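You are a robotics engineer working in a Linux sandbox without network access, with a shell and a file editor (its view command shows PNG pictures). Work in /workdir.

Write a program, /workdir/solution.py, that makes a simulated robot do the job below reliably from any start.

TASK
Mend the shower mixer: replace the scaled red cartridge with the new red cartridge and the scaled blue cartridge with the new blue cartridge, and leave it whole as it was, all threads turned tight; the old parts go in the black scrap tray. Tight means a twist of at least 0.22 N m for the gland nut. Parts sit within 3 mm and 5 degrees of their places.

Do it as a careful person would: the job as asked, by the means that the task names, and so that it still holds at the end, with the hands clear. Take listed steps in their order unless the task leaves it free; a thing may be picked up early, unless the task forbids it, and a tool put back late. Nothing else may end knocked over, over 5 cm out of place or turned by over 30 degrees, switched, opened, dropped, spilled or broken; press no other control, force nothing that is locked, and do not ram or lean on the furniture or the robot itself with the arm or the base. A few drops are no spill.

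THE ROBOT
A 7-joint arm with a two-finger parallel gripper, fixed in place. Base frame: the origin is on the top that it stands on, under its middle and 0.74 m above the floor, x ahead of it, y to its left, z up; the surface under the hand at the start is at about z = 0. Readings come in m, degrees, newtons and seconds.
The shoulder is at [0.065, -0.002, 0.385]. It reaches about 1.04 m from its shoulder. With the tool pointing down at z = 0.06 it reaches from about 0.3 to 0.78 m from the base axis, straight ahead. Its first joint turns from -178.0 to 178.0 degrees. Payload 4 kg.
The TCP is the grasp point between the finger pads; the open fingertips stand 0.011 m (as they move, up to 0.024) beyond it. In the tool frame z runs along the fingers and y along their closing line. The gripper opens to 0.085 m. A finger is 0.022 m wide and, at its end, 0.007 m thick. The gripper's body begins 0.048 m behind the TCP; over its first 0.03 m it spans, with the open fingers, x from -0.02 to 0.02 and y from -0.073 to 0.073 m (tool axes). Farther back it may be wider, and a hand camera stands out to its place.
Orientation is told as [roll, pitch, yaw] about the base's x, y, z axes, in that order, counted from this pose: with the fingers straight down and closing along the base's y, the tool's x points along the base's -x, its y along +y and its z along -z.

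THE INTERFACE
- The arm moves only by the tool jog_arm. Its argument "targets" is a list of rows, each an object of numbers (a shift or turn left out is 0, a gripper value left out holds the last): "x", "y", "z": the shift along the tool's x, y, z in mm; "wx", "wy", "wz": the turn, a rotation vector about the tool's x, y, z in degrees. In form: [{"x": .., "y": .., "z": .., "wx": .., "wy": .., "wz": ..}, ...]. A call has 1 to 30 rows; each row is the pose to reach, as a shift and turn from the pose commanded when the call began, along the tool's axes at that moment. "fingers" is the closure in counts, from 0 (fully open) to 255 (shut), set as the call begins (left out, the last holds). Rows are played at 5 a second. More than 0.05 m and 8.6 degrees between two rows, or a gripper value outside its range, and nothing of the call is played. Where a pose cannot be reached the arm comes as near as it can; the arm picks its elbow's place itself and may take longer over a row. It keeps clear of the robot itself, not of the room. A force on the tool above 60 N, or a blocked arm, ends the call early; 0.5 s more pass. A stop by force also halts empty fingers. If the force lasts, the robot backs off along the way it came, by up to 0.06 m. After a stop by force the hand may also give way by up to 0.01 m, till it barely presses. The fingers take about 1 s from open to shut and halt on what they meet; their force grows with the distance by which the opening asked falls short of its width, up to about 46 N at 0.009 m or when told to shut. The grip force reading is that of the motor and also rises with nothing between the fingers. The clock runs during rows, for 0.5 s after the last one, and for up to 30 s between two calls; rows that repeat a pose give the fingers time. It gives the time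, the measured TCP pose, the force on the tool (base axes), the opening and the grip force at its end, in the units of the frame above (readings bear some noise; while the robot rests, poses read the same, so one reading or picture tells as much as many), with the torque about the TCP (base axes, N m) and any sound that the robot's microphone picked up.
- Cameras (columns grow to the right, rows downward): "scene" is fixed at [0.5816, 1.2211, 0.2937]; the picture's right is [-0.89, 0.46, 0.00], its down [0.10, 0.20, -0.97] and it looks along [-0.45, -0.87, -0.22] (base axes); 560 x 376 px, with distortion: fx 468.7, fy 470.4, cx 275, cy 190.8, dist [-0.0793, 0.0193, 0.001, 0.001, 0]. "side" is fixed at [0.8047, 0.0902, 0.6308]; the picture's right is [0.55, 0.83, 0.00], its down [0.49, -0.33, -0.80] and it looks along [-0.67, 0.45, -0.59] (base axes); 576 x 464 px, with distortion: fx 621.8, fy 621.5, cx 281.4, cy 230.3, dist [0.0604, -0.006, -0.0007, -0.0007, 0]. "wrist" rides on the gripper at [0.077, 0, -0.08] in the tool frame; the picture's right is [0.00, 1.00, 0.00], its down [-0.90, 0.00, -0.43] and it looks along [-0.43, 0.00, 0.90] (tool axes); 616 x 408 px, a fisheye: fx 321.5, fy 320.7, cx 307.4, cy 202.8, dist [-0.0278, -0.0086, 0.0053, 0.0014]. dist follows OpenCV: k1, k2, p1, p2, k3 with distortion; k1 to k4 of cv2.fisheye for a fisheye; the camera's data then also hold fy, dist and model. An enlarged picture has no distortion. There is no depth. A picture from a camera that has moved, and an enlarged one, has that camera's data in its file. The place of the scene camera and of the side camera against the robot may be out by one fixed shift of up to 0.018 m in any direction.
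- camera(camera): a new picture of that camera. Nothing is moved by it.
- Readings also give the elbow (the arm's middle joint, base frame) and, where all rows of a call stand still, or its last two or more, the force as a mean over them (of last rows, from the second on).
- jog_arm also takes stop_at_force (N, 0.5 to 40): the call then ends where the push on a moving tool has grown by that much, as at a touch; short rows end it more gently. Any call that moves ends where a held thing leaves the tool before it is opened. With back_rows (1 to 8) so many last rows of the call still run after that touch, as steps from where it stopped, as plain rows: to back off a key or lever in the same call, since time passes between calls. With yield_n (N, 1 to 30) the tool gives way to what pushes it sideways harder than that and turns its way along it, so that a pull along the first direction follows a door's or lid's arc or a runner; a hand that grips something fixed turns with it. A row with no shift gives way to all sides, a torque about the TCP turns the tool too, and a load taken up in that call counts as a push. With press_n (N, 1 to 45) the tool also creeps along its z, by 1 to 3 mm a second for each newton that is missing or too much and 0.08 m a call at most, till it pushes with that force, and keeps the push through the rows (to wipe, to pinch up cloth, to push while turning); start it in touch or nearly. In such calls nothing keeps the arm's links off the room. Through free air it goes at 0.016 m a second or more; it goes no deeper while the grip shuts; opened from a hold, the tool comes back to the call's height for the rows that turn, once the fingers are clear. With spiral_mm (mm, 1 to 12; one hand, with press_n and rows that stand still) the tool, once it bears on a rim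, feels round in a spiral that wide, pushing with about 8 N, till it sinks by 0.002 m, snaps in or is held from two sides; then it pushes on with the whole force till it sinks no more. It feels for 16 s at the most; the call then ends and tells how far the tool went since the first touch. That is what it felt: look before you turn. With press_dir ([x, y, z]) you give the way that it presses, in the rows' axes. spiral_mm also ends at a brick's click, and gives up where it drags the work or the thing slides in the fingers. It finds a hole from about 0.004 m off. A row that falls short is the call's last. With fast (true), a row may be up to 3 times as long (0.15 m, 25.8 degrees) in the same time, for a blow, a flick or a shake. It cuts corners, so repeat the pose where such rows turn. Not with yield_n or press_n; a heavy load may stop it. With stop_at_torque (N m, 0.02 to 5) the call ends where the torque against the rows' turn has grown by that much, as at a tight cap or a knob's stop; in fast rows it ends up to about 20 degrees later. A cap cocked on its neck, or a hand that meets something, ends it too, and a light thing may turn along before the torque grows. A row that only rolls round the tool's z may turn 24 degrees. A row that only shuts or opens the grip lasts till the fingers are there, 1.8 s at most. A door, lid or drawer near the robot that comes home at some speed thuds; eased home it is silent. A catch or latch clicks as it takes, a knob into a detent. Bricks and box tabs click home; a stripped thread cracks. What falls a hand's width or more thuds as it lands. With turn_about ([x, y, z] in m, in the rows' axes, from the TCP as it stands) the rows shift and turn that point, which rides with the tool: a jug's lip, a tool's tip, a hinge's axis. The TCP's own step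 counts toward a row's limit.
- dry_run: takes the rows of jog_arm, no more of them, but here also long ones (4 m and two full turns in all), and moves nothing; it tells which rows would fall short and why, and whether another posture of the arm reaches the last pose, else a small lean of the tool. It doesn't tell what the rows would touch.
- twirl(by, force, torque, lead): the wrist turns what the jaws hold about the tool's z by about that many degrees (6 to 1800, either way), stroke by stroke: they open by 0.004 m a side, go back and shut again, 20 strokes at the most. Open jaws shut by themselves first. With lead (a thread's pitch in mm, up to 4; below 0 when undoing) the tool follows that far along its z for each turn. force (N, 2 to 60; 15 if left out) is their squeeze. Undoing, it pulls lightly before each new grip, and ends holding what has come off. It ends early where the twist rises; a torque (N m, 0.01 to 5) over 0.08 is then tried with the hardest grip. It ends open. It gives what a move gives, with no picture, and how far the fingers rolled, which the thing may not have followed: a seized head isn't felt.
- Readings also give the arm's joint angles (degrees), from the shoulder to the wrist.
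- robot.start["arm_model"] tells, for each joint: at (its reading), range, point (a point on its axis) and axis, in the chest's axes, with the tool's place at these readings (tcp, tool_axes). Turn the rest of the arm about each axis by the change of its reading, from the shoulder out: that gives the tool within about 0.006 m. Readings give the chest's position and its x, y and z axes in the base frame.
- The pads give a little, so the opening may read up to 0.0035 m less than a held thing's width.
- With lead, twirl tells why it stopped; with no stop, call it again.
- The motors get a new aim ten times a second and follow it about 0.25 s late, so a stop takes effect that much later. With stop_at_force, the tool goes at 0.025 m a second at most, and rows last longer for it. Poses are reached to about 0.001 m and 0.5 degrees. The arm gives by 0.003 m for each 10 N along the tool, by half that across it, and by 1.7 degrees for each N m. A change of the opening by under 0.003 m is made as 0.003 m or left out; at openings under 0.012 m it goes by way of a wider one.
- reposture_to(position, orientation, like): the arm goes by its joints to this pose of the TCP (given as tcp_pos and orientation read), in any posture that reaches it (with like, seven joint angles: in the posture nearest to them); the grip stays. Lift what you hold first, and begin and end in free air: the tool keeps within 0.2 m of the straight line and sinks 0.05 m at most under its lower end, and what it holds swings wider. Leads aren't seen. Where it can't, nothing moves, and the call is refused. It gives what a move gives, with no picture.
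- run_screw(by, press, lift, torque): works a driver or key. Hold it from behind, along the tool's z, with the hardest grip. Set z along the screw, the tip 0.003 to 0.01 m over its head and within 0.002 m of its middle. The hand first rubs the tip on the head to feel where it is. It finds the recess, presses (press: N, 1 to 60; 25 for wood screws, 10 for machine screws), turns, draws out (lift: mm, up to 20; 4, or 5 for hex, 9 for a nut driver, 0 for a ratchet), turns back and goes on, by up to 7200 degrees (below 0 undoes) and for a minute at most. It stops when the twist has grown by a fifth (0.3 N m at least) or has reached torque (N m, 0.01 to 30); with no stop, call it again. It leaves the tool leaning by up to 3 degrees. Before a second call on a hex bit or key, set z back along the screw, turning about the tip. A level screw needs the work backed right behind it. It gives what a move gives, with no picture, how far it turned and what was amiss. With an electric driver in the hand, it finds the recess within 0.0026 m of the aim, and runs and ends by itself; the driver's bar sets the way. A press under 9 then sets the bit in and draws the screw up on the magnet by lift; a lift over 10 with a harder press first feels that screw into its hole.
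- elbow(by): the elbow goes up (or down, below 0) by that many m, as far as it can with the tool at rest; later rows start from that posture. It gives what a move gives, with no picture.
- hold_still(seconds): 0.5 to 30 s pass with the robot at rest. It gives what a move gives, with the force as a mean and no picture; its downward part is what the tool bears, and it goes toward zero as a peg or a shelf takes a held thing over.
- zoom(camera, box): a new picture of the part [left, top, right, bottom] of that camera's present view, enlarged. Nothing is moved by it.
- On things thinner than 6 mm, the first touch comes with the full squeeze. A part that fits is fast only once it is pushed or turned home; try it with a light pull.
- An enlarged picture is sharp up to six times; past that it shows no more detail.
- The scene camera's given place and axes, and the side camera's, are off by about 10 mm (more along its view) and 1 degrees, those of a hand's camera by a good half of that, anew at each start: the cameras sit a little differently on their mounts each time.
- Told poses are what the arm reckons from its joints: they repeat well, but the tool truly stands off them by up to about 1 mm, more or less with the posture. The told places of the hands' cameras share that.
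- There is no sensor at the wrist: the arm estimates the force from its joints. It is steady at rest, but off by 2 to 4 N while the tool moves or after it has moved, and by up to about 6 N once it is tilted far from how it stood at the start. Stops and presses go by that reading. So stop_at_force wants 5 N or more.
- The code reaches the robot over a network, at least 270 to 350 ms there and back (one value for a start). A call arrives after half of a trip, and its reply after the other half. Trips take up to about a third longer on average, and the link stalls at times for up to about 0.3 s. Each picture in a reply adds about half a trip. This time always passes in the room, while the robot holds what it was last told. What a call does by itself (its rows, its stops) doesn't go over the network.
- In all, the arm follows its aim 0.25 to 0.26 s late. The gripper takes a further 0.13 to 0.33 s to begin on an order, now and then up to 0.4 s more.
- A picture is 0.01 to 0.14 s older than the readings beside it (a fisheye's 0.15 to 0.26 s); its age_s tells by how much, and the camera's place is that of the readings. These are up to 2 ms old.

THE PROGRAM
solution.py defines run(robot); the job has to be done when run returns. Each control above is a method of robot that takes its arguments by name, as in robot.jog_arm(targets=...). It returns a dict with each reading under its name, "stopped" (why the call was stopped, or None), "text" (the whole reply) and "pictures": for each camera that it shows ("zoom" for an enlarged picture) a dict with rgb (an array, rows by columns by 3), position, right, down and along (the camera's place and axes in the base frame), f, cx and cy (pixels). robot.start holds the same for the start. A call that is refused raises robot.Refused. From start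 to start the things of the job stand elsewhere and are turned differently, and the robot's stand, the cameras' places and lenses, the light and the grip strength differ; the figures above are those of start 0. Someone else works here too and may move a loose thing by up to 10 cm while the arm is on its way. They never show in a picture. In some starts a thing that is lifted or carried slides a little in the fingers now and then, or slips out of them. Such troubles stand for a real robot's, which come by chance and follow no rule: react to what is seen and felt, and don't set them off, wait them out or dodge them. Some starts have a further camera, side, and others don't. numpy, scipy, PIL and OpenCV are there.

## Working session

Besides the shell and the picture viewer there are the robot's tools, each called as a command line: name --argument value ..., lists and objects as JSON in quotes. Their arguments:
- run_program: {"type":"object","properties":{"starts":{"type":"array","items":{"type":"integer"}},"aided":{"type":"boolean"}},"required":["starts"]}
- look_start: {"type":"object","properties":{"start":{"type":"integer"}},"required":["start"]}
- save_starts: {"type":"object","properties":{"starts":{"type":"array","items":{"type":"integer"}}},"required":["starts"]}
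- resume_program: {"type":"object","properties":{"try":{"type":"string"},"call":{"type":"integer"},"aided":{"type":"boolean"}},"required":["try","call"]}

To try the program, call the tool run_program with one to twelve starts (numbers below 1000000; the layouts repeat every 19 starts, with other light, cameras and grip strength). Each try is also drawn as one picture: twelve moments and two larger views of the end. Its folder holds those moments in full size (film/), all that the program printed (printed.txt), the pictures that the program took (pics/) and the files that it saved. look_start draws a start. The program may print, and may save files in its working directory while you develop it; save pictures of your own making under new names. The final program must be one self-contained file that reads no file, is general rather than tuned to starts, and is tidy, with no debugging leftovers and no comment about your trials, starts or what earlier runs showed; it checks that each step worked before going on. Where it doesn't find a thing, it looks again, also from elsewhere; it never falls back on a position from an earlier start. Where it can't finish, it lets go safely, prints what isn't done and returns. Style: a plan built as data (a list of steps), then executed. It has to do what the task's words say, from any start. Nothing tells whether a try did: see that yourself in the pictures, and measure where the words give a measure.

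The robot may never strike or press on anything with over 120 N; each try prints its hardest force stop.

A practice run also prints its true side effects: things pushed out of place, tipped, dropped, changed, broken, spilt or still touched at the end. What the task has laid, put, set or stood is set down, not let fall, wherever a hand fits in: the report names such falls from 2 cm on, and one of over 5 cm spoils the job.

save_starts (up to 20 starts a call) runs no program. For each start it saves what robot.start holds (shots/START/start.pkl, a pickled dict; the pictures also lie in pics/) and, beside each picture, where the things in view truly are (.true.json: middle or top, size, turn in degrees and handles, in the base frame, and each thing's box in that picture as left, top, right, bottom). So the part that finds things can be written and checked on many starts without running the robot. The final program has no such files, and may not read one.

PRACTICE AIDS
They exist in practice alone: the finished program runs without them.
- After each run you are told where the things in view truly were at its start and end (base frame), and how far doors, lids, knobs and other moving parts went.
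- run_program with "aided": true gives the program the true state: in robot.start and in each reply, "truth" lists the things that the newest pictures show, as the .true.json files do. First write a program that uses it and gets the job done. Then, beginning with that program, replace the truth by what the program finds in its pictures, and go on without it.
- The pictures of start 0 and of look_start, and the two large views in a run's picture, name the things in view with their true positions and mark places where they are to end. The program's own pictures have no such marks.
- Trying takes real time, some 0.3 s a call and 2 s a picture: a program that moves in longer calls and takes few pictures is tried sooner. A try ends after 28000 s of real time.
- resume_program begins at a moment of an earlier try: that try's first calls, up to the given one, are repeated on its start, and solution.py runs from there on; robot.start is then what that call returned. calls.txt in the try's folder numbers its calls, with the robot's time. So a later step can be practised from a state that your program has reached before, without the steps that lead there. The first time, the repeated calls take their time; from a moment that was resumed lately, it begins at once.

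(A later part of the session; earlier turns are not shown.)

View /workdir/tmp/m_side0.png

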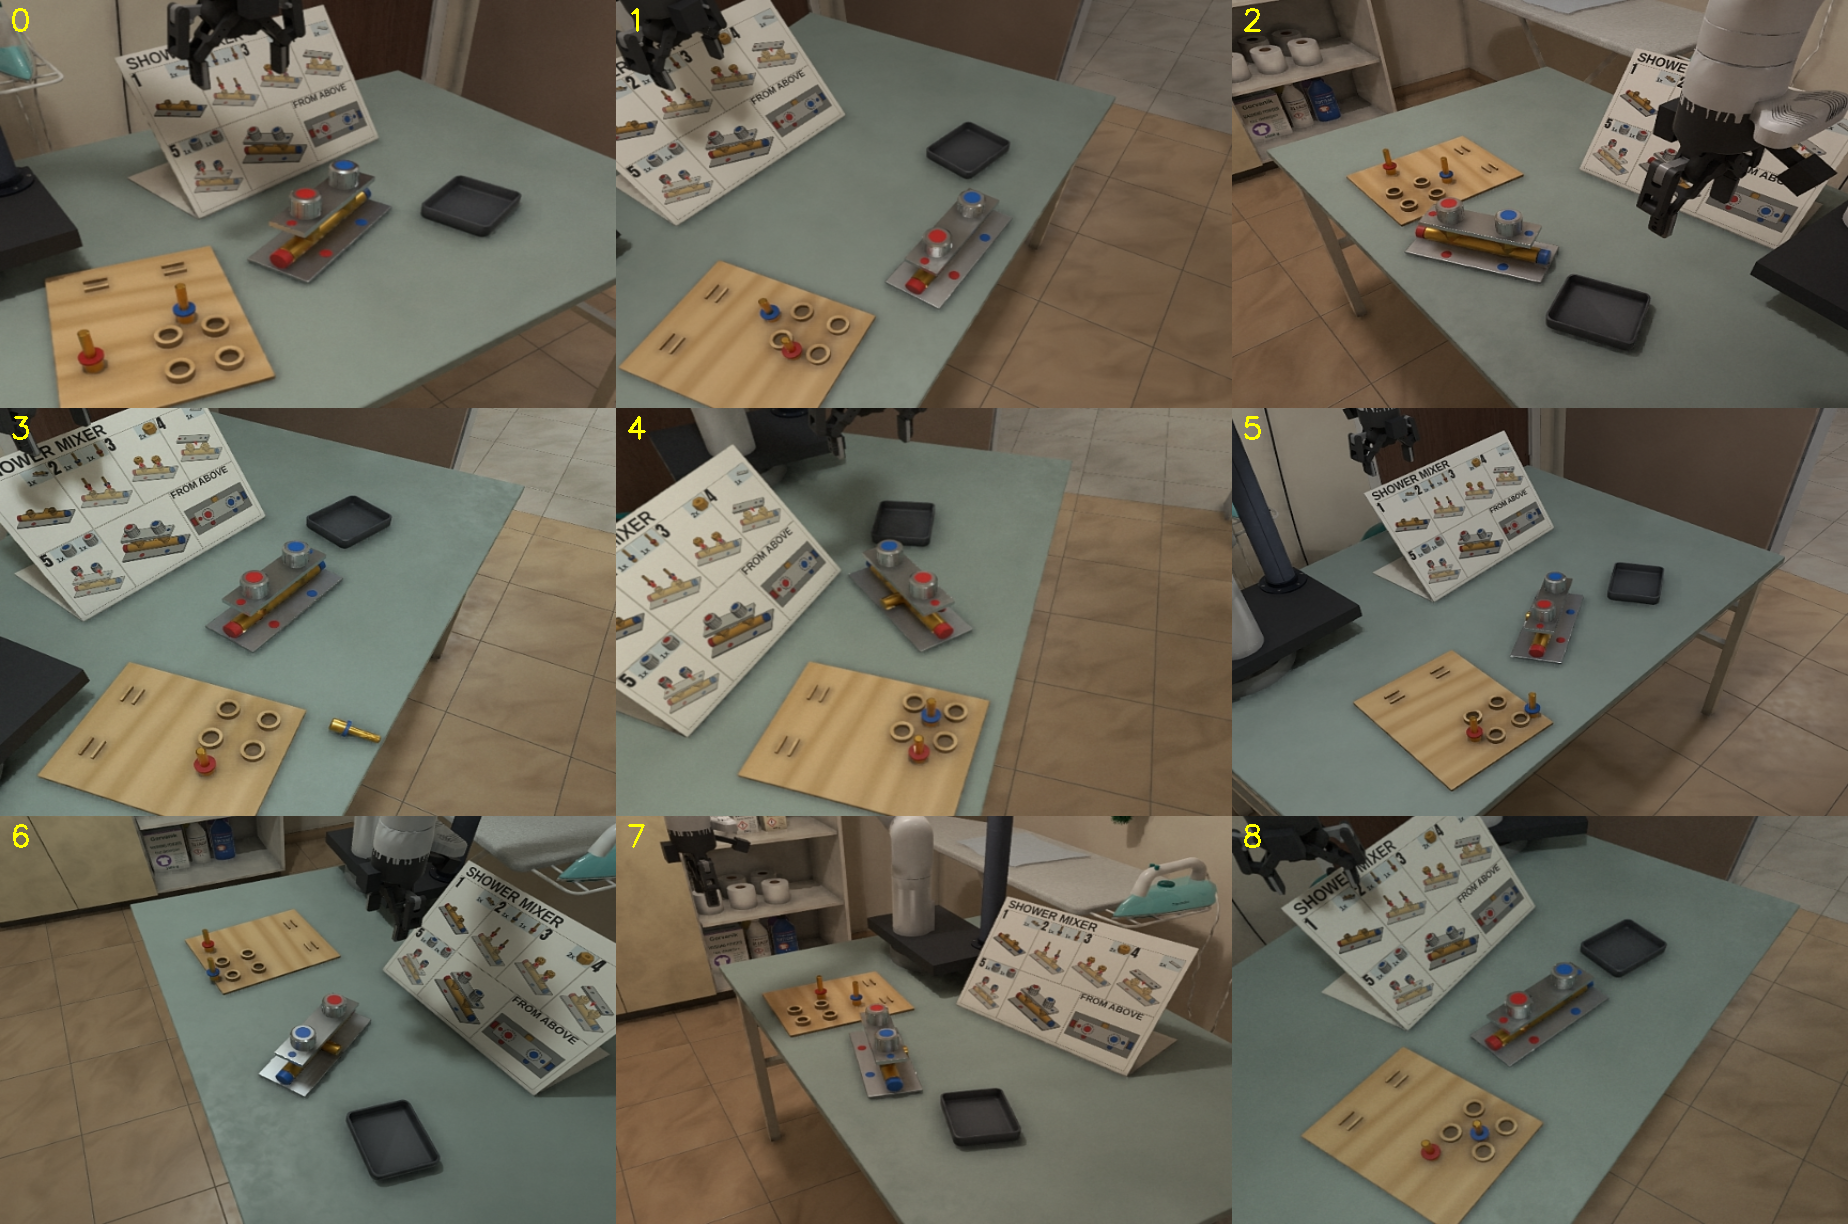

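View /workdir/tmp/m_wrist0.png

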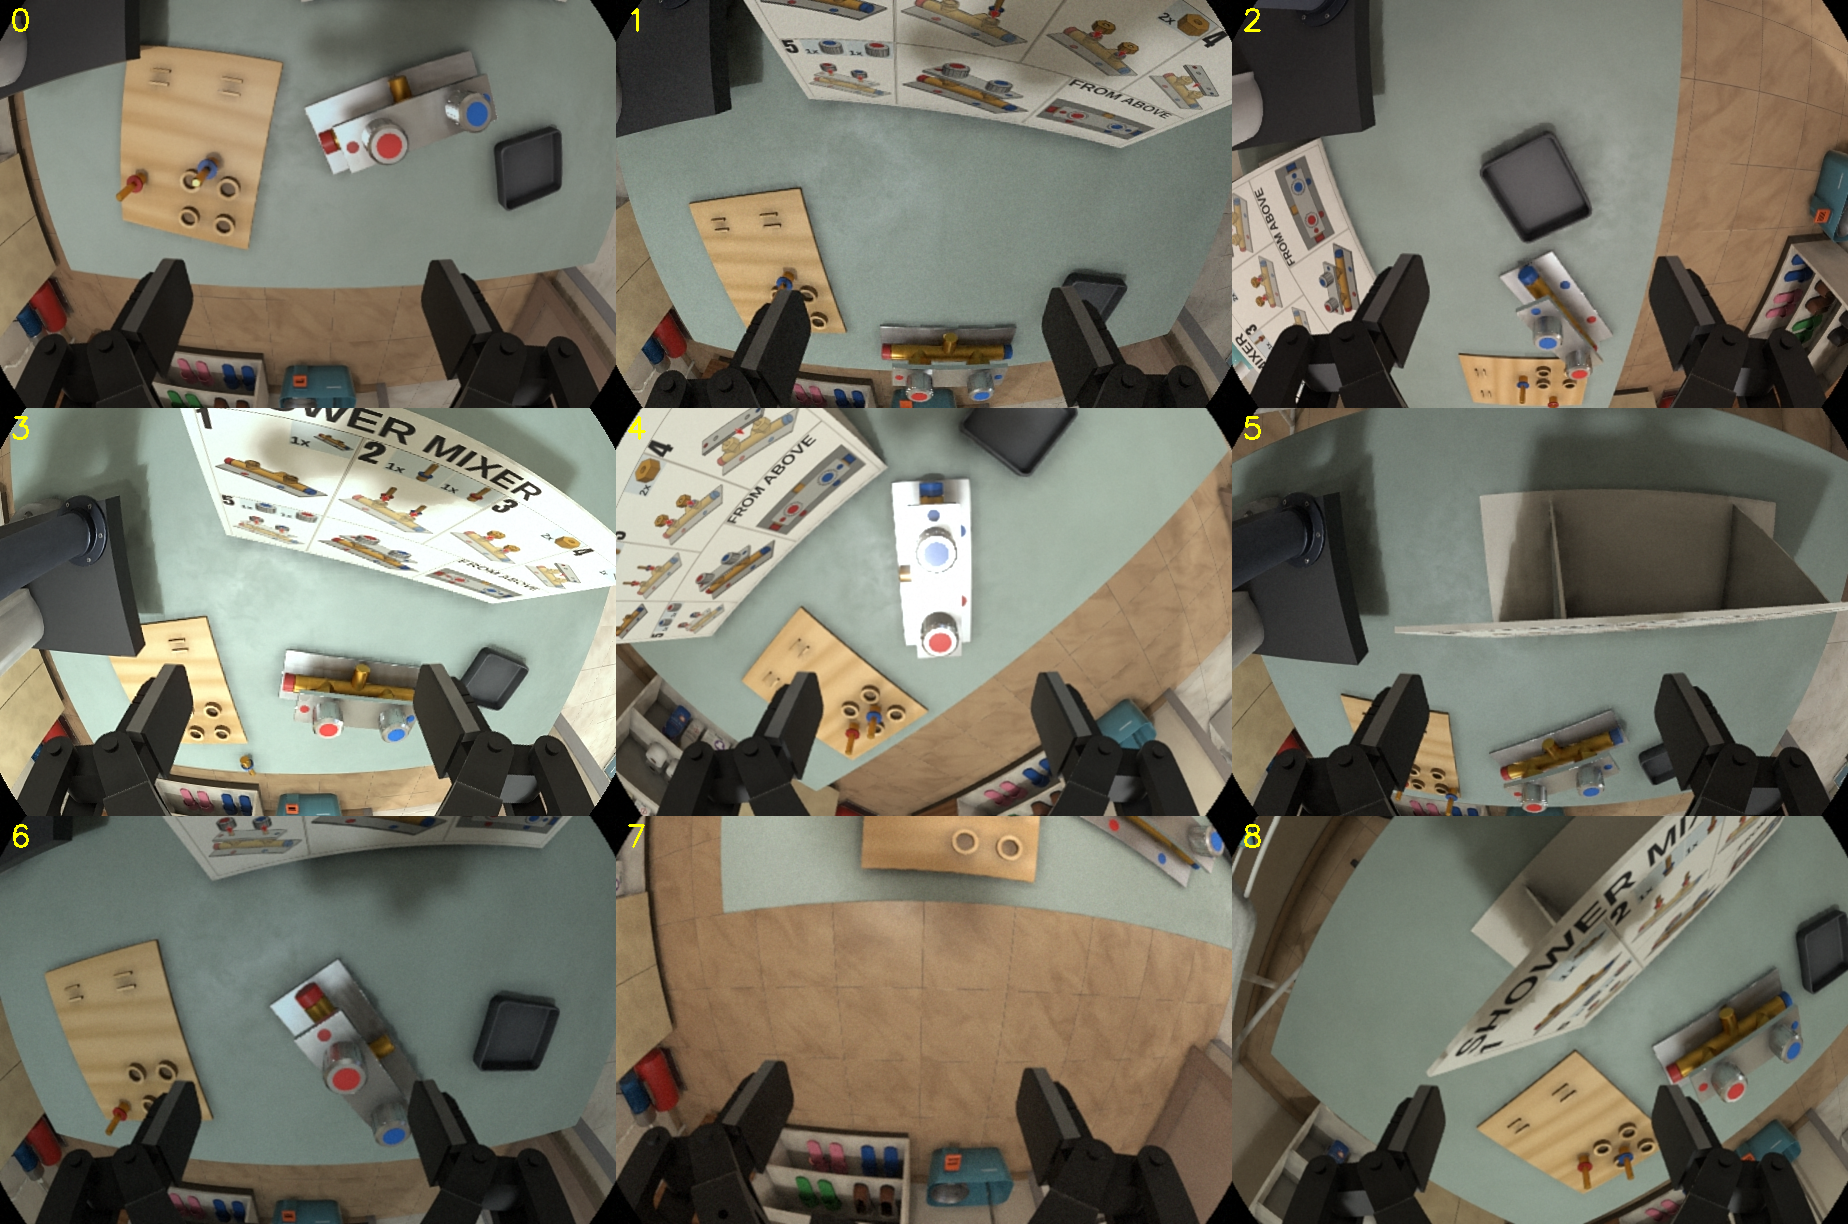

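```bash
cd /workdir; cat shots/17/pics/*true.json | python3 -c "
import sys,re
s=sys.stdin.read()
print(s.replace('{\"name','\n{\"name'))" | cut -c1-250 | sort | uniq | awk -F'"box"' '{print $1}' | sort | uniq; cat shots/18/pics/*true.json | python3 -c "
import sys,re
s=sys.stdin.read()
print(s.replace('{\"name','\n{\"name'))" | cut -c1-250 | awk -F'"box"' '{print $1}' | sort | uniq
```

```text
{"name": "black scrap tray", "top": [0.378, 0.781, 0.004], "size": [0.116, 0.096], "yaw": 96.0}, 
{"name": "blue topped handle", "centre": [0.336, 0.566, 0.101], "size": [0.042, 0.042, 0.036], "yaw": 64.0, "tilt": 0, "foot_top_z": [0.083, 0.119], 
{"name": "cover plate", "centre": [0.314, 0.521, 0.076], "size": [0.19, 0.056, 0.01], "yaw": 64.0, "tilt": 0, "foot_top_z": [0.071, 0.081], 
{"name": "gland nut", "centre": [0.292, 0.476, 0.06], "size": [0.039, 0.045, 0.022], "yaw": 64.0, "tilt": 0, "foot_top_z": [0.049, 0.071], 
{"name": "gland nut", "centre": [0.292, 0.476, 0.06], "size": [0.039, 0.045, 0.022], "yaw": 64.0, "tilt": 0, "foot_top_z": [0.049, 0.071]}, 
{"name": "gland nut", "centre": [0.336, 0.566, 0.06], "size": [0.039, 0.045, 0.022], "yaw": 64.0, "tilt": 0, "foot_top_z": [0.049, 0.071], 
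{"name": "iron heat dial", "centre": [-0.435, 0.309, 0.199], "handles": [[-0.435, 0.309, 0.2]], "moves": "turns", "axis": [0.0, 0.0, -1.0], "pivot": [-0.435, 0.309, 0.194], "now": 0.0, "shut_open": [0.0, 270.0], 
{"name": "iron heat dial", "centre": [-0.435, 0.309, 0.199], "handles": [[-0.435, 0.309, 0.2]], "moves": "turns", "axis": [0.0, 0.0, -1.0], "pivot": [-0.435, 0.309, 0.194], "now": 0.0, "shut_open": [0.0, 270.0]}]}
{"name": "iron heat dial", "centre": [-0.435, 0.309, 0.199], "handles": [[-0.435, 0.309, 0.2]], "moves": "turns", "axis": [0.0, 0.0, -1.0], "pivot": [-0.435, 0.309, 0.194], "now": 0.0, "shut_open": [0.0, 270.0]}]}{"time_s": 0.0, "things": [
{"name": "mixer leaflet", "centre": [0.045, 0.53, 0.133], "size": [0.42, 0.193, 0.265], "yaw": 98.0, "tilt": 0, "foot_top_z": [0.0, 0.265], 
{"name": "new blue cartridge", "centre": [0.411, 0.266, 0.043], "size": [0.027, 0.027, 0.07], "yaw": 86.0, "tilt": 0, "foot_top_z": [0.008, 0.078], 
{"name": "new red cartridge", "centre": [0.402, 0.187, 0.043], "size": [0.027, 0.027, 0.07], "yaw": 153.0, "tilt": 0, "foot_top_z": [0.008, 0.078], 
{"name": "new red cartridge", "centre": [0.402, 0.187, 0.043], "size": [0.027, 0.027, 0.07], "yaw": 153.0, "tilt": 0, "foot_top_z": [0.008, 0.078]}, 
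{"name": "red topped handle", "centre": [0.292, 0.476, 0.101], "size": [0.042, 0.042, 0.036], "yaw": 64.0, "tilt": 0, "foot_top_z": [0.083, 0.119], 
{"name": "shower mixer body", "centre": [0.314, 0.521, 0.03], "size": [0.24, 0.1, 0.06], "yaw": 64.0, "tilt": 0, "foot_top_z": [0.0, 0.06], 
{"time_s": 0.0, "things": [
{"name": "black scrap tray", "top": [0.396, 0.764, 0.004], "size": [0.116, 0.096], "yaw": 61.0}, 
{"name": "blue topped handle", "centre": [0.499, 0.572, 0.101], "size": [0.042, 0.042, 0.036], "yaw": 70.0, "tilt": 0, "foot_top_z": [0.083, 0.119], 
{"name": "cartridge board", "centre": [0.417, 0.211, 0.01], "size": [0.22, 0.28, 0.02], "yaw": 89.0, "tilt": 0, "foot_top_z": [0.0, 0.02], 
{"name": "cover plate", "centre": [0.482, 0.525, 0.076], "size": [0.19, 0.056, 0.01], "yaw": 70.0, "tilt": 0, "foot_top_z": [0.071, 0.081], 
{"name": "gland nut", "centre": [0.464, 0.478, 0.06], "size": [0.039, 0.045, 0.022], "yaw": 70.0, "tilt": 0, "foot_top_z": [0.049, 0.071], 
{"name": "gland nut", "centre": [0.464, 0.478, 0.06], "size": [0.039, 0.045, 0.022], "yaw": 70.0, "tilt": 0, "foot_top_z": [0.049, 0.071]}, 
{"name": "gland nut", "centre": [0.499, 0.572, 0.06], "size": [0.039, 0.045, 0.022], "yaw": 70.0, "tilt": 0, "foot_top_z": [0.049, 0.071], 
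{"name": "gland nut", "centre": [0.499, 0.572, 0.06], "size": [0.039, 0.045, 0.022], "yaw": 70.0, "tilt": 0, "foot_top_z": [0.049, 0.071]}, 
{"name": "new blue cartridge", "centre": [0.58, 0.234, 0.035], "size": [0.027, 0.027, 0.07], "yaw": 132.0, "tilt": 0, "foot_top_z": [0.0, 0.07], 
{"name": "new red cartridge", "centre": [0.554, 0.156, 0.043], "size": [0.027, 0.027, 0.07], "yaw": -113.0, "tilt": 0, "foot_top_z": [0.008, 0.078], 
{"name": "red topped handle", "centre": [0.464, 0.478, 0.101], "size": [0.042, 0.042, 0.036], "yaw": 70.0, "tilt": 0, "foot_top_z": [0.083, 0.119], 
{"name": "shower mixer body", "centre": [0.482, 0.525, 0.03], "size": [0.24, 0.1, 0.06], "yaw": 70.0, "tilt": 0, "foot_top_z": [0.0, 0.06], 
{"time_s": 0.0, "things": [
```

View /workdir/tmp/m_side1.png

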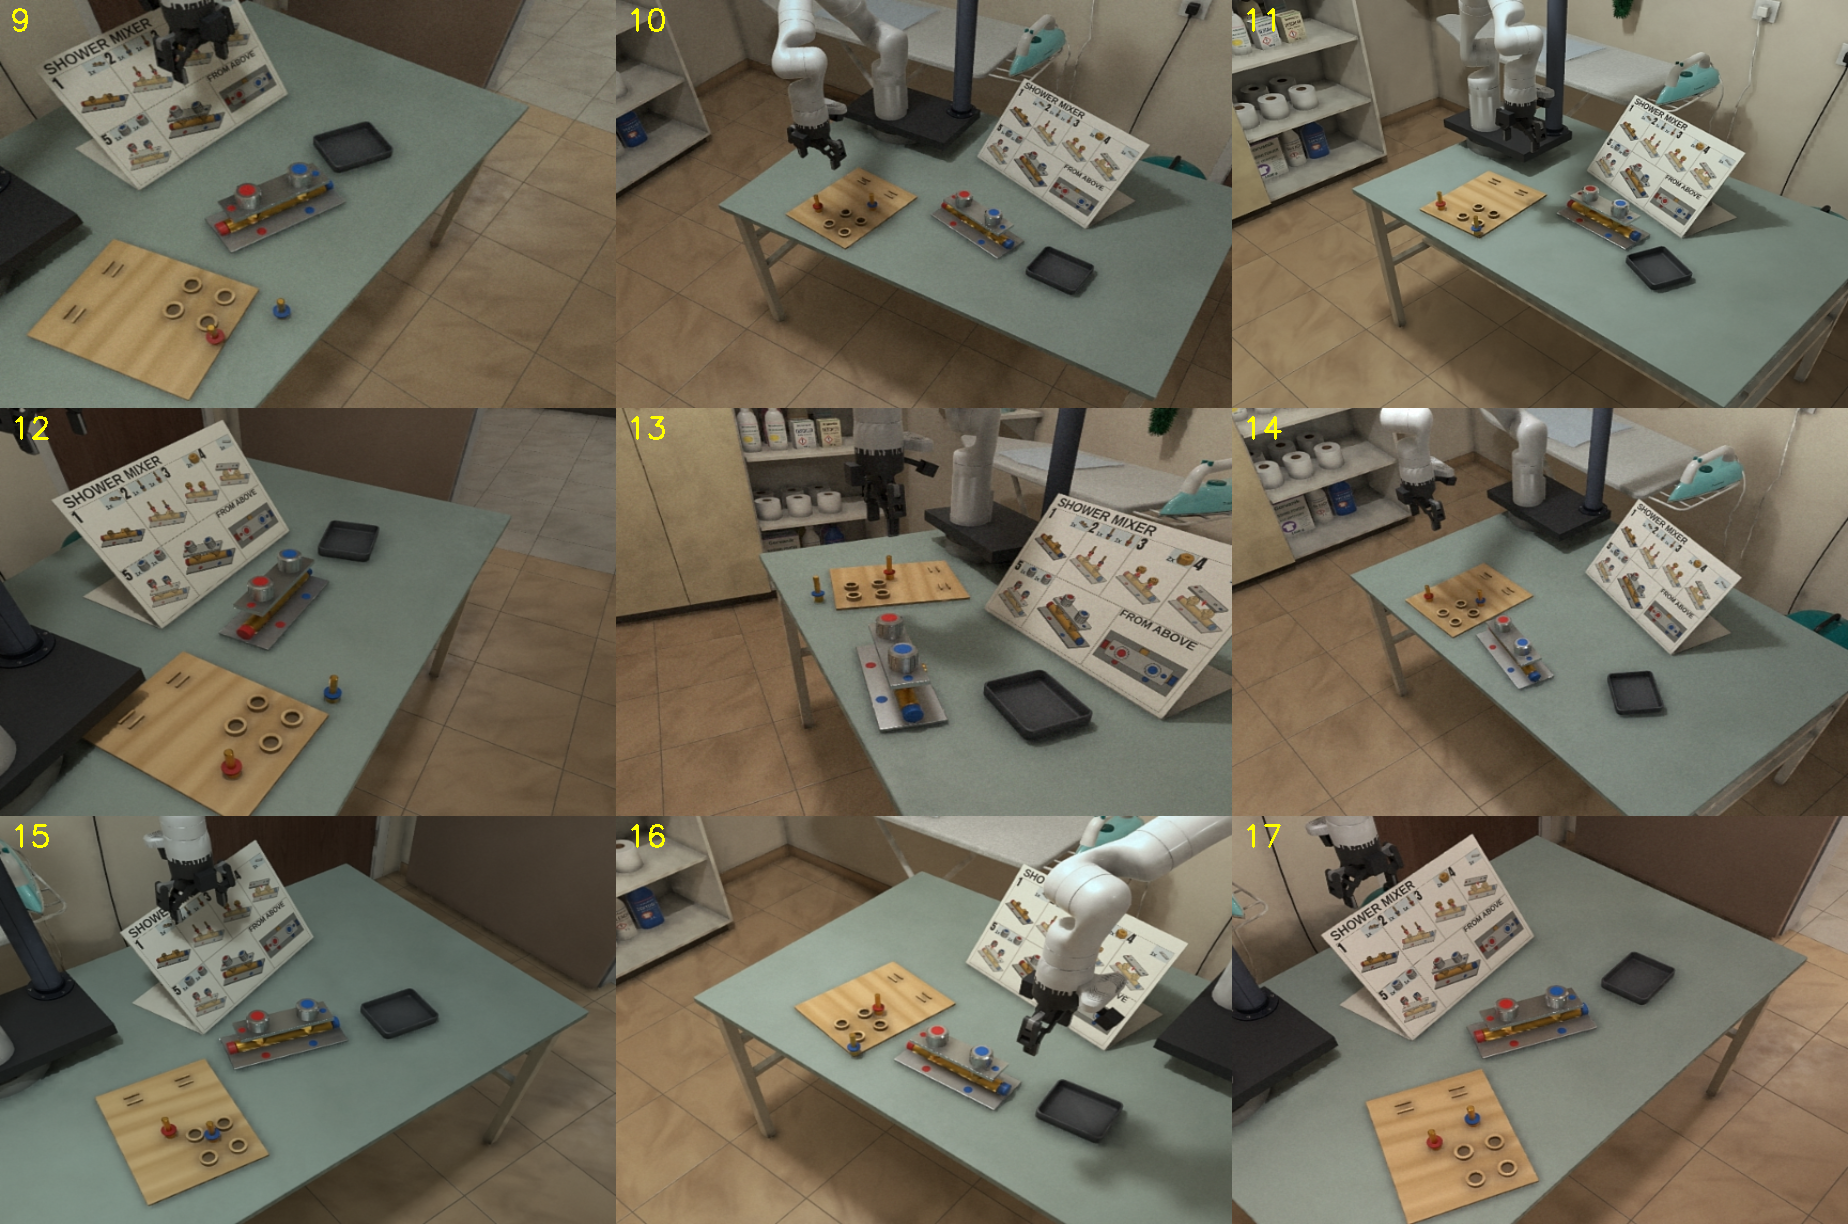

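View /workdir/tmp/m_scene0.png

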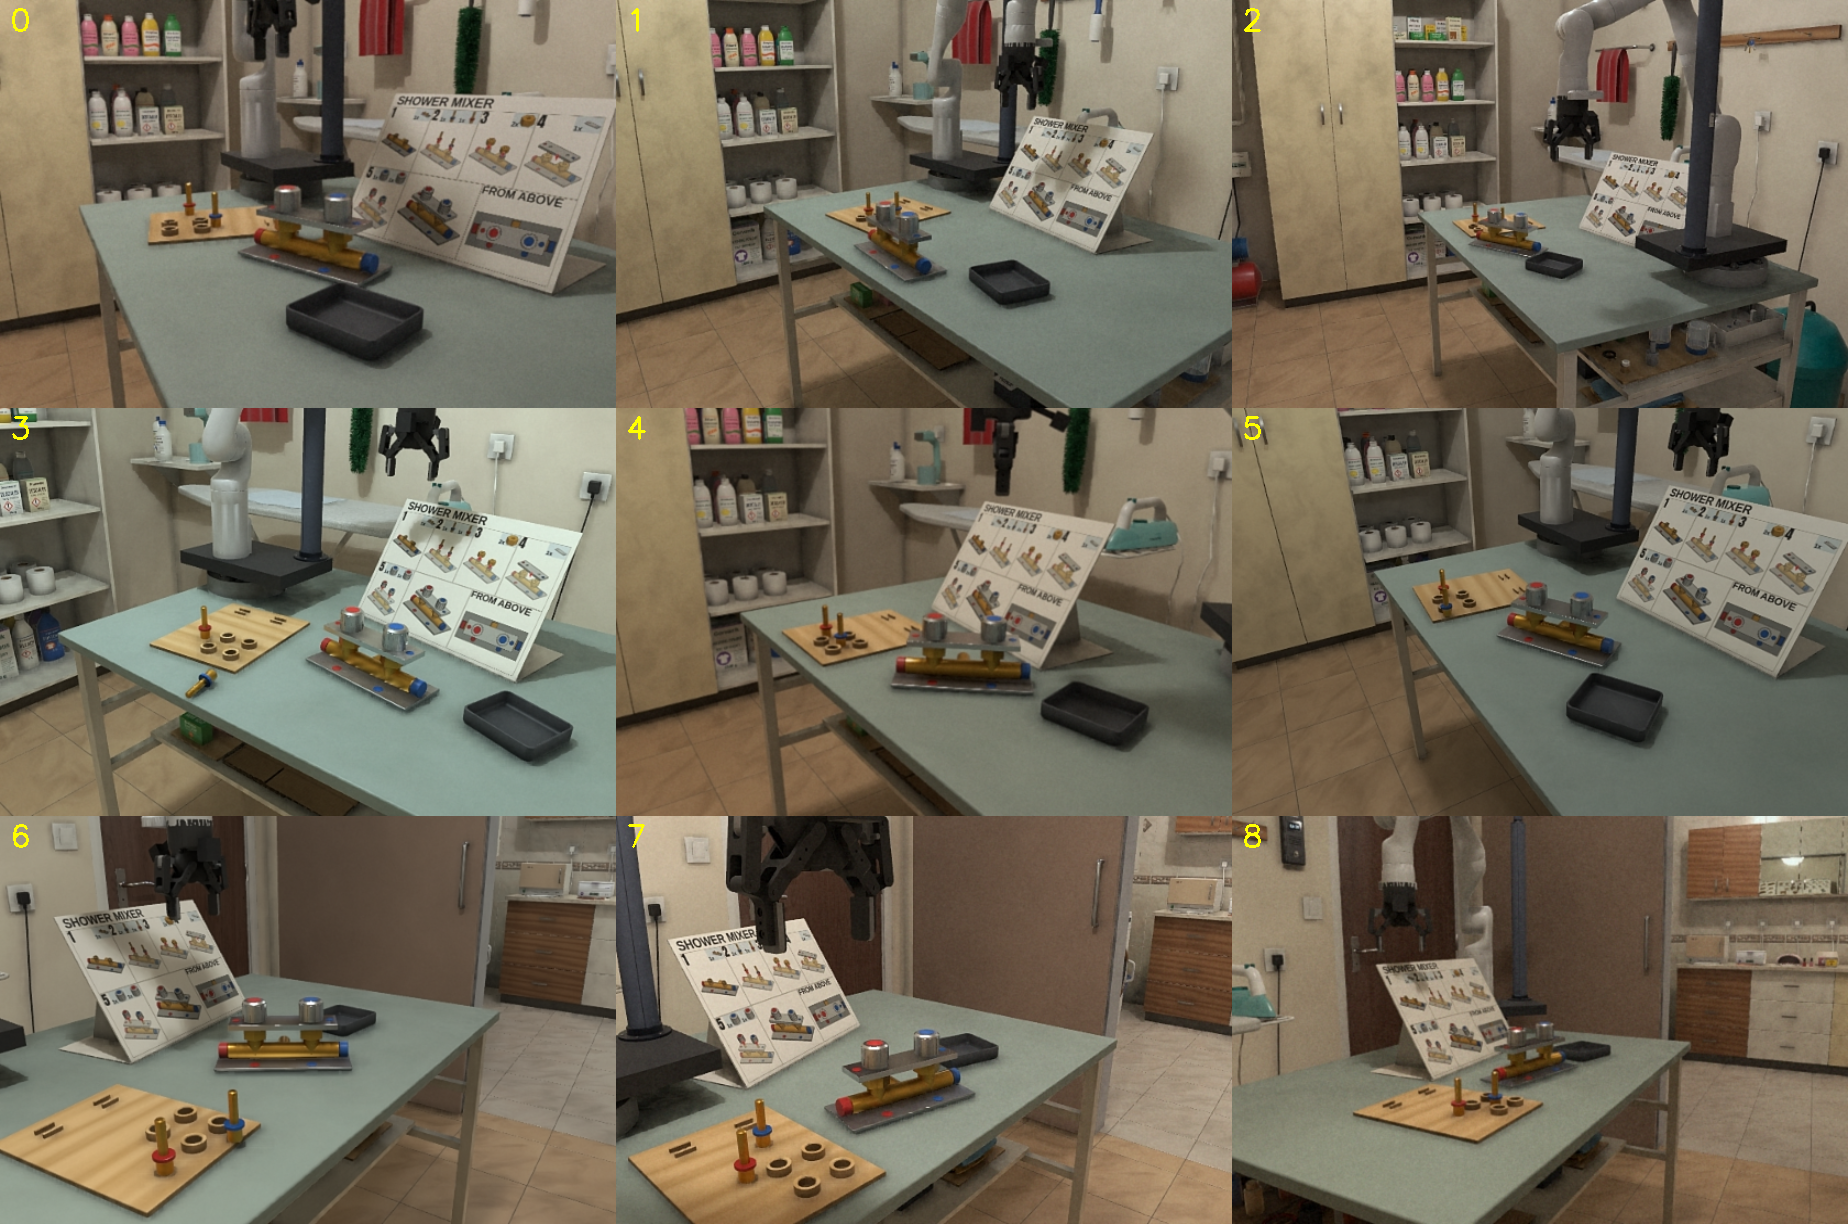

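```bash
cd /workdir; cat > solution.py <<'EOF'
import numpy as np
def run(robot):
    print(robot.start.get('truth'))
    print([m for m in dir(robot) if not m.startswith('_')])
    r=robot.zoom(camera='scene',box=[320,80,560,280]); print(r['text']); print({k:(v if k!='rgb' else v.shape) for k,v in r['pictures']['zoom'].items()})
    r=robot.zoom(camera='scene',box=[205,160,365,270]); print({k:(v if k!='rgb' else v.shape) for k,v in r['pictures']['zoom'].items()})
    r=robot.zoom(camera='side',box=[225,165,375,330])
    r=robot.zoom(camera='side',box=[60,290,250,450])
    r=robot.zoom(camera='scene',box=[140,155,230,230])
    r=robot.zoom(camera='wrist',box=[300,30,510,190]); print({k:(v if k!='rgb' else v.shape) for k,v in r['pictures']['zoom'].items()})
    r=robot.jog_arm(targets=[{'x':10}]); print(r['text']); print(r.keys(), r['pictures'].keys())
    r=robot.dry_run(targets=[{'x':-500},{'x':-900}]); print(r)
    r=robot.camera(camera='wrist'); print(r['text']); print(r.keys(), r['pictures'].keys())
EOF
```

```text
(no output)
```

run_program --starts '[0]' --aided true

```text
start 0: the program ran to its end; ended at 5 s after 9 calls; force stops 0; side effects: none; picture: runs/002_start0/film.png
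truly, at the start (base frame, m): shower mixer body middle [0.2, 0.532, 0.03], turned 113.0 degrees; new red cartridge middle [0.293, 0.158, 0.043], turned -48.0 degrees; new blue cartridge middle [0.274, 0.277, 0.043], turned 155.0 degrees; cover plate middle [0.2, 0.532, 0.076], turned 113.0 degrees; gland nut middle [0.22, 0.486, 0.06], turned 113.0 degrees; red topped handle middle [0.22, 0.486, 0.101], turned 113.0 degrees; gland nut middle [0.181, 0.578, 0.06], turned 113.0 degrees; blue topped handle middle [0.181, 0.578, 0.101], turned 113.0 degrees; black scrap tray top [0.269, 0.758, 0.004], turned 109.0 degrees; cartridge board middle [0.255, 0.239, 0.01], turned 77.0 degrees; mixer leaflet middle [-0.071, 0.587, 0.133], turned 101.0 degrees
truly, at the end (base frame, m): shower mixer body middle [0.2, 0.532, 0.03], turned 113.0 degrees; new red cartridge middle [0.293, 0.158, 0.043], turned -48.0 degrees; new blue cartridge middle [0.274, 0.277, 0.043], turned 155.0 degrees; cover plate middle [0.2, 0.532, 0.076], turned 113.0 degrees; gland nut middle [0.22, 0.486, 0.06], turned 113.0 degrees; red topped handle middle [0.22, 0.486, 0.101], turned 113.0 degrees; gland nut middle [0.181, 0.578, 0.06], turned 113.0 degrees; blue topped handle middle [0.181, 0.578, 0.101], turned 113.0 degrees; black scrap tray top [0.269, 0.758, 0.004], turned 109.0 degrees; cartridge board middle [0.255, 0.239, 0.01], turned 77.0 degrees; mixer leaflet middle [-0.071, 0.587, 0.133], turned 101.0 degrees
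66.0, 20.8, -6.8, 94.3, 2.7, 65.0, 106.6]
elbow: [0.1251, 0.1331, 0.7789]
joints allow a turn about the tool's z of: [80.0, -130.0]
chest position: [0.0001, -0.0002, 0.3849]
chest axes: [[1.0, 0.0, 0.0], [0.0, 1.0, 0.0], [0.0, 0.0, 1.0]]
dict_keys(['stopped', 'text', 't', 'tcp_pos', 'orientation', 'force', 'torque', 'finger_gap', 'grasp_force', 'joint angles', 'elbow', "joints allow a turn about the tool's z of", 'chest position', 'chest axes', 'truth', 'pictures']) dict_keys([])
{'stopped': None, 'text': 'would fall short: row 1, 2 (row 1: joint 4 at its end (1 is at the shoulder); short by 0.087 m and 0.0 degrees; no clear posture reaches the last pose from here)', 'would fall short': 'row 1, 2 (row 1: joint 4 at its end (1 is at the shoulder); short by 0.087 m and 0.0 degrees; no clear posture reaches the last pose from here)', 'truth': [{'name': 'shower mixer body', 'centre': [0.2, 0.532, 0.03], 'size': [0.24, 0.1, 0.06], 'yaw': 113.0, 'tilt': 0, 'foot_top_z': [0.0, 0.06]}, {'name': 'new red cartridge', 'centre': [0.293, 0.158, 0.043], 'size': [0.027, 0.027, 0.07], 'yaw': -48.0, 'tilt': 0, 'foot_top_z': [0.008, 0.078]}, {'name': 'new blue cartridge', 'centre': [0.274, 0.277, 0.043], 'size': [0.027, 0.027, 0.07], 'yaw': 155.0, 'tilt': 0, 'foot_top_z': [0.008, 0.078]}, {'name': 'cover plate', 'centre': [0.2, 0.532, 0.076], 'size': [0.19, 0.056, 0.01], 'yaw': 113.0, 'tilt': 0, 'foot_top_z': [0.071, 0.081]}, {'name': 'gland nut', 'centre': [0.22, 0.486, 0.06], 'size': [0.039, 0.045, 0.022], 'yaw': 113.0, 'tilt': 0, 'foot_top_z': [0.049, 0.071]}, {'name': 'red topped handle', 'centre': [0.22, 0.486, 0.101], 'size': [0.042, 0.042, 0.036], 'yaw': 113.0, 'tilt': 0, 'foot_top_z': [0.083, 0.119]}, {'name': 'gland nut', 'centre': [0.181, 0.578, 0.06], 'size': [0.039, 0.045, 0.022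], 'yaw': 113.0, 'tilt': 0, 'foot_top_z': [0.049, 0.071]}, {'name': 'blue topped handle', 'centre': [0.181, 0.578, 0.101], 'size': [0.042, 0.042, 0.036], 'yaw': 113.0, 'tilt': 0, 'foot_top_z': [0.083, 0.119]}, {'name': 'black scrap tray', 'top': [0.269, 0.758, 0.004], 'size': [0.116, 0.096], 'yaw': 109.0}, {'name': 'cartridge board', 'centre': [0.255, 0.239, 0.01], 'size': [0.22, 0.28, 0.02], 'yaw': 77.0, 'tilt': 0, 'foot_top_z': [0.0, 0.02]}, {'name': 'mixer leaflet', 'centre': [-0.071, 0.587, 0.133], 'size': [0.42, 0.193, 0.265], 'yaw': 101.0, 'tilt': 0, 'foot_top_z': [0.0, 0.265]}], 'pictures': {}}
taken
dict_keys(['stopped', 'text', 'taken', 'truth', 'pictures']) dict_keys(['wrist'])
```

save_starts --starts '[19,20,21,22,23,28,41,1000,1001,1002]'

```text
shots/19: start.pkl, pics/000_scene.true.json, pics/000_wrist.true.json, pics/000_side.true.json
shots/20: start.pkl, pics/000_scene.true.json, pics/000_wrist.true.json, pics/000_side.true.json
shots/21: start.pkl, pics/000_scene.true.json, pics/000_wrist.true.json, pics/000_side.true.json
shots/22: start.pkl, pics/000_scene.true.json, pics/000_wrist.true.json, pics/000_side.true.json
shots/23: start.pkl, pics/000_scene.true.json, pics/000_wrist.true.json, pics/000_side.true.json
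shots/28: start.pkl, pics/000_scene.true.json, pics/000_wrist.true.json, pics/000_side.true.json
shots/41: start.pkl, pics/000_scene.true.json, pics/000_wrist.true.json, pics/000_side.true.json
shots/1000: start.pkl, pics/000_scene.true.json, pics/000_wrist.true.json, pics/000_side.true.json
shots/1001: start.pkl, pics/000_scene.true.json, pics/000_wrist.true.json, pics/000_side.true.json
shots/1002: start.pkl, pics/000_scene.true.json, pics/000_wrist.true.json, pics/000_side.true.json
```

```bash
cd /workdir; ls runs/002_start0 runs/002_start0/*/; cut -c1-400 runs/002_start0/printed.txt | head -40; cat runs/002_start0/calls.txt; python3 -c "
import pickle,json,glob
for s in [0,19,1,20,2,21,3,22,41,4,23,9,28,1000,1001,1002]:
    d=pickle.load(open(f'shots/{s}/start.pkl','rb'))
    T={}
    for f in sorted(glob.glob(f'shots/{s}/pics/*.true.json')):
        for t in json.load(open(f))['things']:
            T[t['name']]=(t.get('centre',t.get('top')),t.get('yaw'))
    print(s,s%19,d['tcp_pos'],[T.get(k) for k in ['shower mixer body','new red cartridge','new blue cartridge','black scrap tray']])
"
```

```text
runs/002_start0:
calls.txt
film
film.png
pics
printed.txt
solution.py

runs/002_start0/film/:
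00_0s.png
01_0s.png
02_0s.png
03_0s.png
04_0s.png
05_0s.png
06_5s.png
07_5s.png
08_5s.png
09_5s.png
10_5s.png
11_5s.png

runs/002_start0/pics/:
000_scene.json
000_scene.png
000_side.json
000_side.png
000_wrist.json
000_wrist.png
001_zoom.json
001_zoom.png
002_zoom.json
002_zoom.png
003_zoom.json
003_zoom.png
004_zoom.json
004_zoom.png
005_zoom.json
005_zoom.png
006_zoom.json
006_zoom.png
009_wrist.json
009_wrist.png
[{'name': 'shower mixer body', 'centre': [0.2, 0.532, 0.03], 'size': [0.24, 0.1, 0.06], 'yaw': 113.0, 'tilt': 0, 'foot_top_z': [0.0, 0.06]}, {'name': 'new red cartridge', 'centre': [0.293, 0.158, 0.043], 'size': [0.027, 0.027, 0.07], 'yaw': -48.0, 'tilt': 0, 'foot_top_z': [0.008, 0.078]}, {'name': 'new blue cartridge', 'centre': [0.274, 0.277, 0.043], 'size': [0.027, 0.027, 0.07], 'yaw': 155.0, 't
['Refused', 'start']
1.83 times; it has an f, cx and cy of its own
{'position': array([0.5816, 1.2211, 0.2937]), 'right': array([-0.8884,  0.459 ,  0.    ]), 'down': array([ 0.1027,  0.1989, -0.9746]), 'along': array([-0.4474, -0.8659, -0.2238]), 'f': 856.3, 'cx': 16.0, 'cy': 208.5, 'age_s': 0.035, 'rgb': (375, 560, 3)}
{'position': array([0.5816, 1.2211, 0.2937]), 'right': array([-0.8884,  0.459 ,  0.    ]), 'down': array([ 0.1027,  0.1989, -0.9746]), 'along': array([-0.4474, -0.8659, -0.2238]), 'f': 1599.3, 'cx': 245.5, 'cy': 105.0, 'age_s': 0.044, 'rgb': (375, 560, 3)}
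{'position': array([0.1329, 0.4087, 0.4174]), 'right': array([-0.0014,  1.    ,  0.0029]), 'down': array([9.029e-01, 1.000e-04, 4.297e-01]), 'along': array([ 0.4297,  0.0032, -0.9029]), 'f': 694.2, 'cx': 17.8, 'cy': 577.2, 'age_s': 0.225, 'rgb': (616, 616, 3)}
t: 4.2
tcp_pos: [0.2005, 0.4093, 0.3371]
orientation: [0.1, -0.1, 0.1]
force: [-0.2, 0.8, -1.4]
torque: [-0.14, 0.08, -0.08]
finger_gap: 0.0852
grasp_force: 0.1
joint angles: [66.0, 20.8, -6.8, 94.3, 2.7, 65.0, 106.6]
elbow: [0.1251, 0.1331, 0.7789]
joints allow a turn about the tool's z of: [80.0, -130.0]
chest position: [0.0001, -0.0002, 0.3849]
chest axes: [[1.0, 0.0, 0.0], [0.0, 1.0, 0.0], [0.0, 0.0, 1.0]]
dict_keys(['stopped', 'text', 't', 'tcp_pos', 'orientation', 'force', 'torque', 'finger_gap', 'grasp_force', 'joint angles', 'elbow', "joints allow a turn about the tool's z of", 'chest position', 'chest axes', 'truth', 'pictures']) dict_keys([])
{'stopped': None, 'text': 'would fall short: row 1, 2 (row 1: joint 4 at its end (1 is at the shoulder); short by 0.087 m and 0.0 degrees; no clear posture reaches the last pose from here)', 'would fall short': 'row 1, 2 (row 1: joint 4 at its end (1 is at the shoulder); short by 0.087 m and 0.0 degrees; no clear posture reaches the last pose from here)', 'truth': [{'name': 'shower mixer body', 'c
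taken
dict_keys(['stopped', 'text', 'taken', 'truth', 'pictures']) dict_keys(['wrist'])
1 0.2 s zoom
2 0.8 s zoom
3 1.3 s zoom
4 1.9 s zoom
5 2.4 s zoom
6 2.9 s zoom
7 4.2 s jog_arm
8 4.6 s dry_run
9 5.0 s camera
0 0 [0.2104, 0.4092, 0.337] [([0.2, 0.532, 0.03], 113.0), ([0.293, 0.158, 0.043], -48.0), ([0.274, 0.277, 0.043], 155.0), ([0.269, 0.758, 0.004], 109.0)]
19 0 [0.3771, 0.3687, 0.2896] [([0.2, 0.532, 0.03], 113.0), ([0.293, 0.158, 0.043], -48.0), ([0.274, 0.277, 0.043], 155.0), ([0.269, 0.758, 0.004], 109.0)]
1 1 [0.1692, 0.4305, 0.3167] [([0.556, 0.469, 0.03], 87.0), ([0.462, 0.176, 0.043], 105.0), ([0.394, 0.213, 0.043], -71.0), ([0.464, 0.715, 0.004], 77.0)]
20 1 [0.5867, -0.0129, 0.2828] [([0.556, 0.469, 0.03], 87.0), ([0.462, 0.176, 0.043], 105.0), ([0.394, 0.213, 0.043], -71.0), ([0.464, 0.715, 0.004], 77.0)]
2 2 [0.1312, 0.4126, 0.3316] [([0.461, 0.45, 0.03], -149.0), ([0.781, 0.445, 0.043], -24.0), ([0.683, 0.376, 0.043], 147.0), ([0.228, 0.408, 0.004], -152.0)]
21 2 [0.5122, 0.1815, 0.3476] [([0.461, 0.45, 0.03], -149.0), ([0.781, 0.445, 0.043], -24.0), ([0.683, 0.376, 0.043], 147.0), ([0.228, 0.408, 0.004], -152.0)]
3 3 [-0.027, 0.4427, 0.3421] [([0.233, 0.524, 0.03], 80.0), ([0.319, 0.18, 0.043], -97.0), ([0.461, 0.323, 0.011], 100.0), ([0.24, 0.792, 0.004], 69.0)]
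22 3 [0.2093, 0.4366, 0.3557] [([0.233, 0.524, 0.03], 80.0), ([0.319, 0.18, 0.043], -97.0), ([0.461, 0.323, 0.011], 100.0), ([0.24, 0.792, 0.004], 69.0)]
41 3 [0.2679, 0.4026, 0.25] [([0.233, 0.524, 0.03], 80.0), ([0.319, 0.18, 0.043], -97.0), ([0.461, 0.323, 0.011], 100.0), ([0.24, 0.792, 0.004], 69.0)]
4 4 [0.5356, 0.0953, 0.3374] [([0.588, 0.11, 0.03], -177.0), ([0.888, -0.033, 0.043], -58.0), ([0.841, 0.011, 0.043], -120.0), ([0.378, 0.215, 0.004], 145.0)]
23 4 [0.3185, 0.3321, 0.346] [([0.588, 0.11, 0.03], -177.0), ([0.888, -0.033, 0.043], -58.0), ([0.841, 0.011, 0.043], -120.0), ([0.378, 0.215, 0.004], 145.0)]
9 9 [0.1301, 0.5262, 0.2575] [([0.324, 0.459, 0.03], 70.0), ([0.433, 0.183, 0.043], 14.0), ([0.479, 0.281, 0.035], 112.0), ([0.333, 0.69, 0.004], 62.0)]
28 9 [-0.0105, 0.4594, 0.3098] [([0.324, 0.459, 0.03], 70.0), ([0.433, 0.183, 0.043], 14.0), ([0.479, 0.281, 0.035], 112.0), ([0.333, 0.69, 0.004], 62.0)]
1000 12 [-0.1254, 0.4424, 0.3159] [([0.159, 0.518, 0.03], 91.0), ([0.303, 0.157, 0.043], -120.0), ([0.355, 0.349, 0.035], -82.0), ([0.176, 0.792, 0.004], 103.0)]
1001 13 [0.4933, 0.0965, 0.2632] [([0.452, 0.49, 0.03], 80.0), ([0.313, 0.103, 0.043], 46.0), ([0.485, 0.139, 0.035], 179.0), ([0.293, 0.637, 0.004], 89.0)]
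1002 14 [0.54, 0.0628, 0.284] [([0.515, 0.489, 0.03], 79.0), ([0.548, 0.161, 0.043], -105.0), ([0.452, 0.269, 0.043], -99.0), ([0.387, 0.786, 0.004], 56.0)]
```

```bash
cd /workdir; cat > mont.py <<'EOF'
import sys,cv2,numpy as np,os
def mont(files,out,cols=3,w=616):
    ims=[]
    for f in files:
        im=cv2.imread(f); s=w/im.shape[1]; im=cv2.resize(im,None,fx=s,fy=s,interpolation=cv2.INTER_AREA if s<1 else cv2.INTER_CUBIC)
        im=im[:,:w]; im=np.pad(im,((0,0),(0,w-im.shape[1]),(0,0)))
        cv2.putText(im,os.path.basename(f)[:-4],(5,16),0,0.5,(0,255,255),1); ims.append(im)
    rows=[]
    for i in range(0,len(ims),cols):
        r=ims[i:i+cols]; h=max(x.shape[0] for x in r)
        r=[np.pad(x,((0,h-x.shape[0]),(0,0),(0,0))) for x in r]
        while len(r)<min(cols,len(ims)): r.append(np.zeros((h,w,3),np.uint8))
        rows.append(np.hstack(r))
    cv2.imwrite(out,np.vstack(rows))
if __name__=='__main__':
    mont(sys.argv[3:],'tmp/m.png',int(sys.argv[1]),int(sys.argv[2]))
EOF
python3 mont.py 3 616 runs/002_start0/pics/00[1-6]_zoom.png
```

```text
(no output)
```

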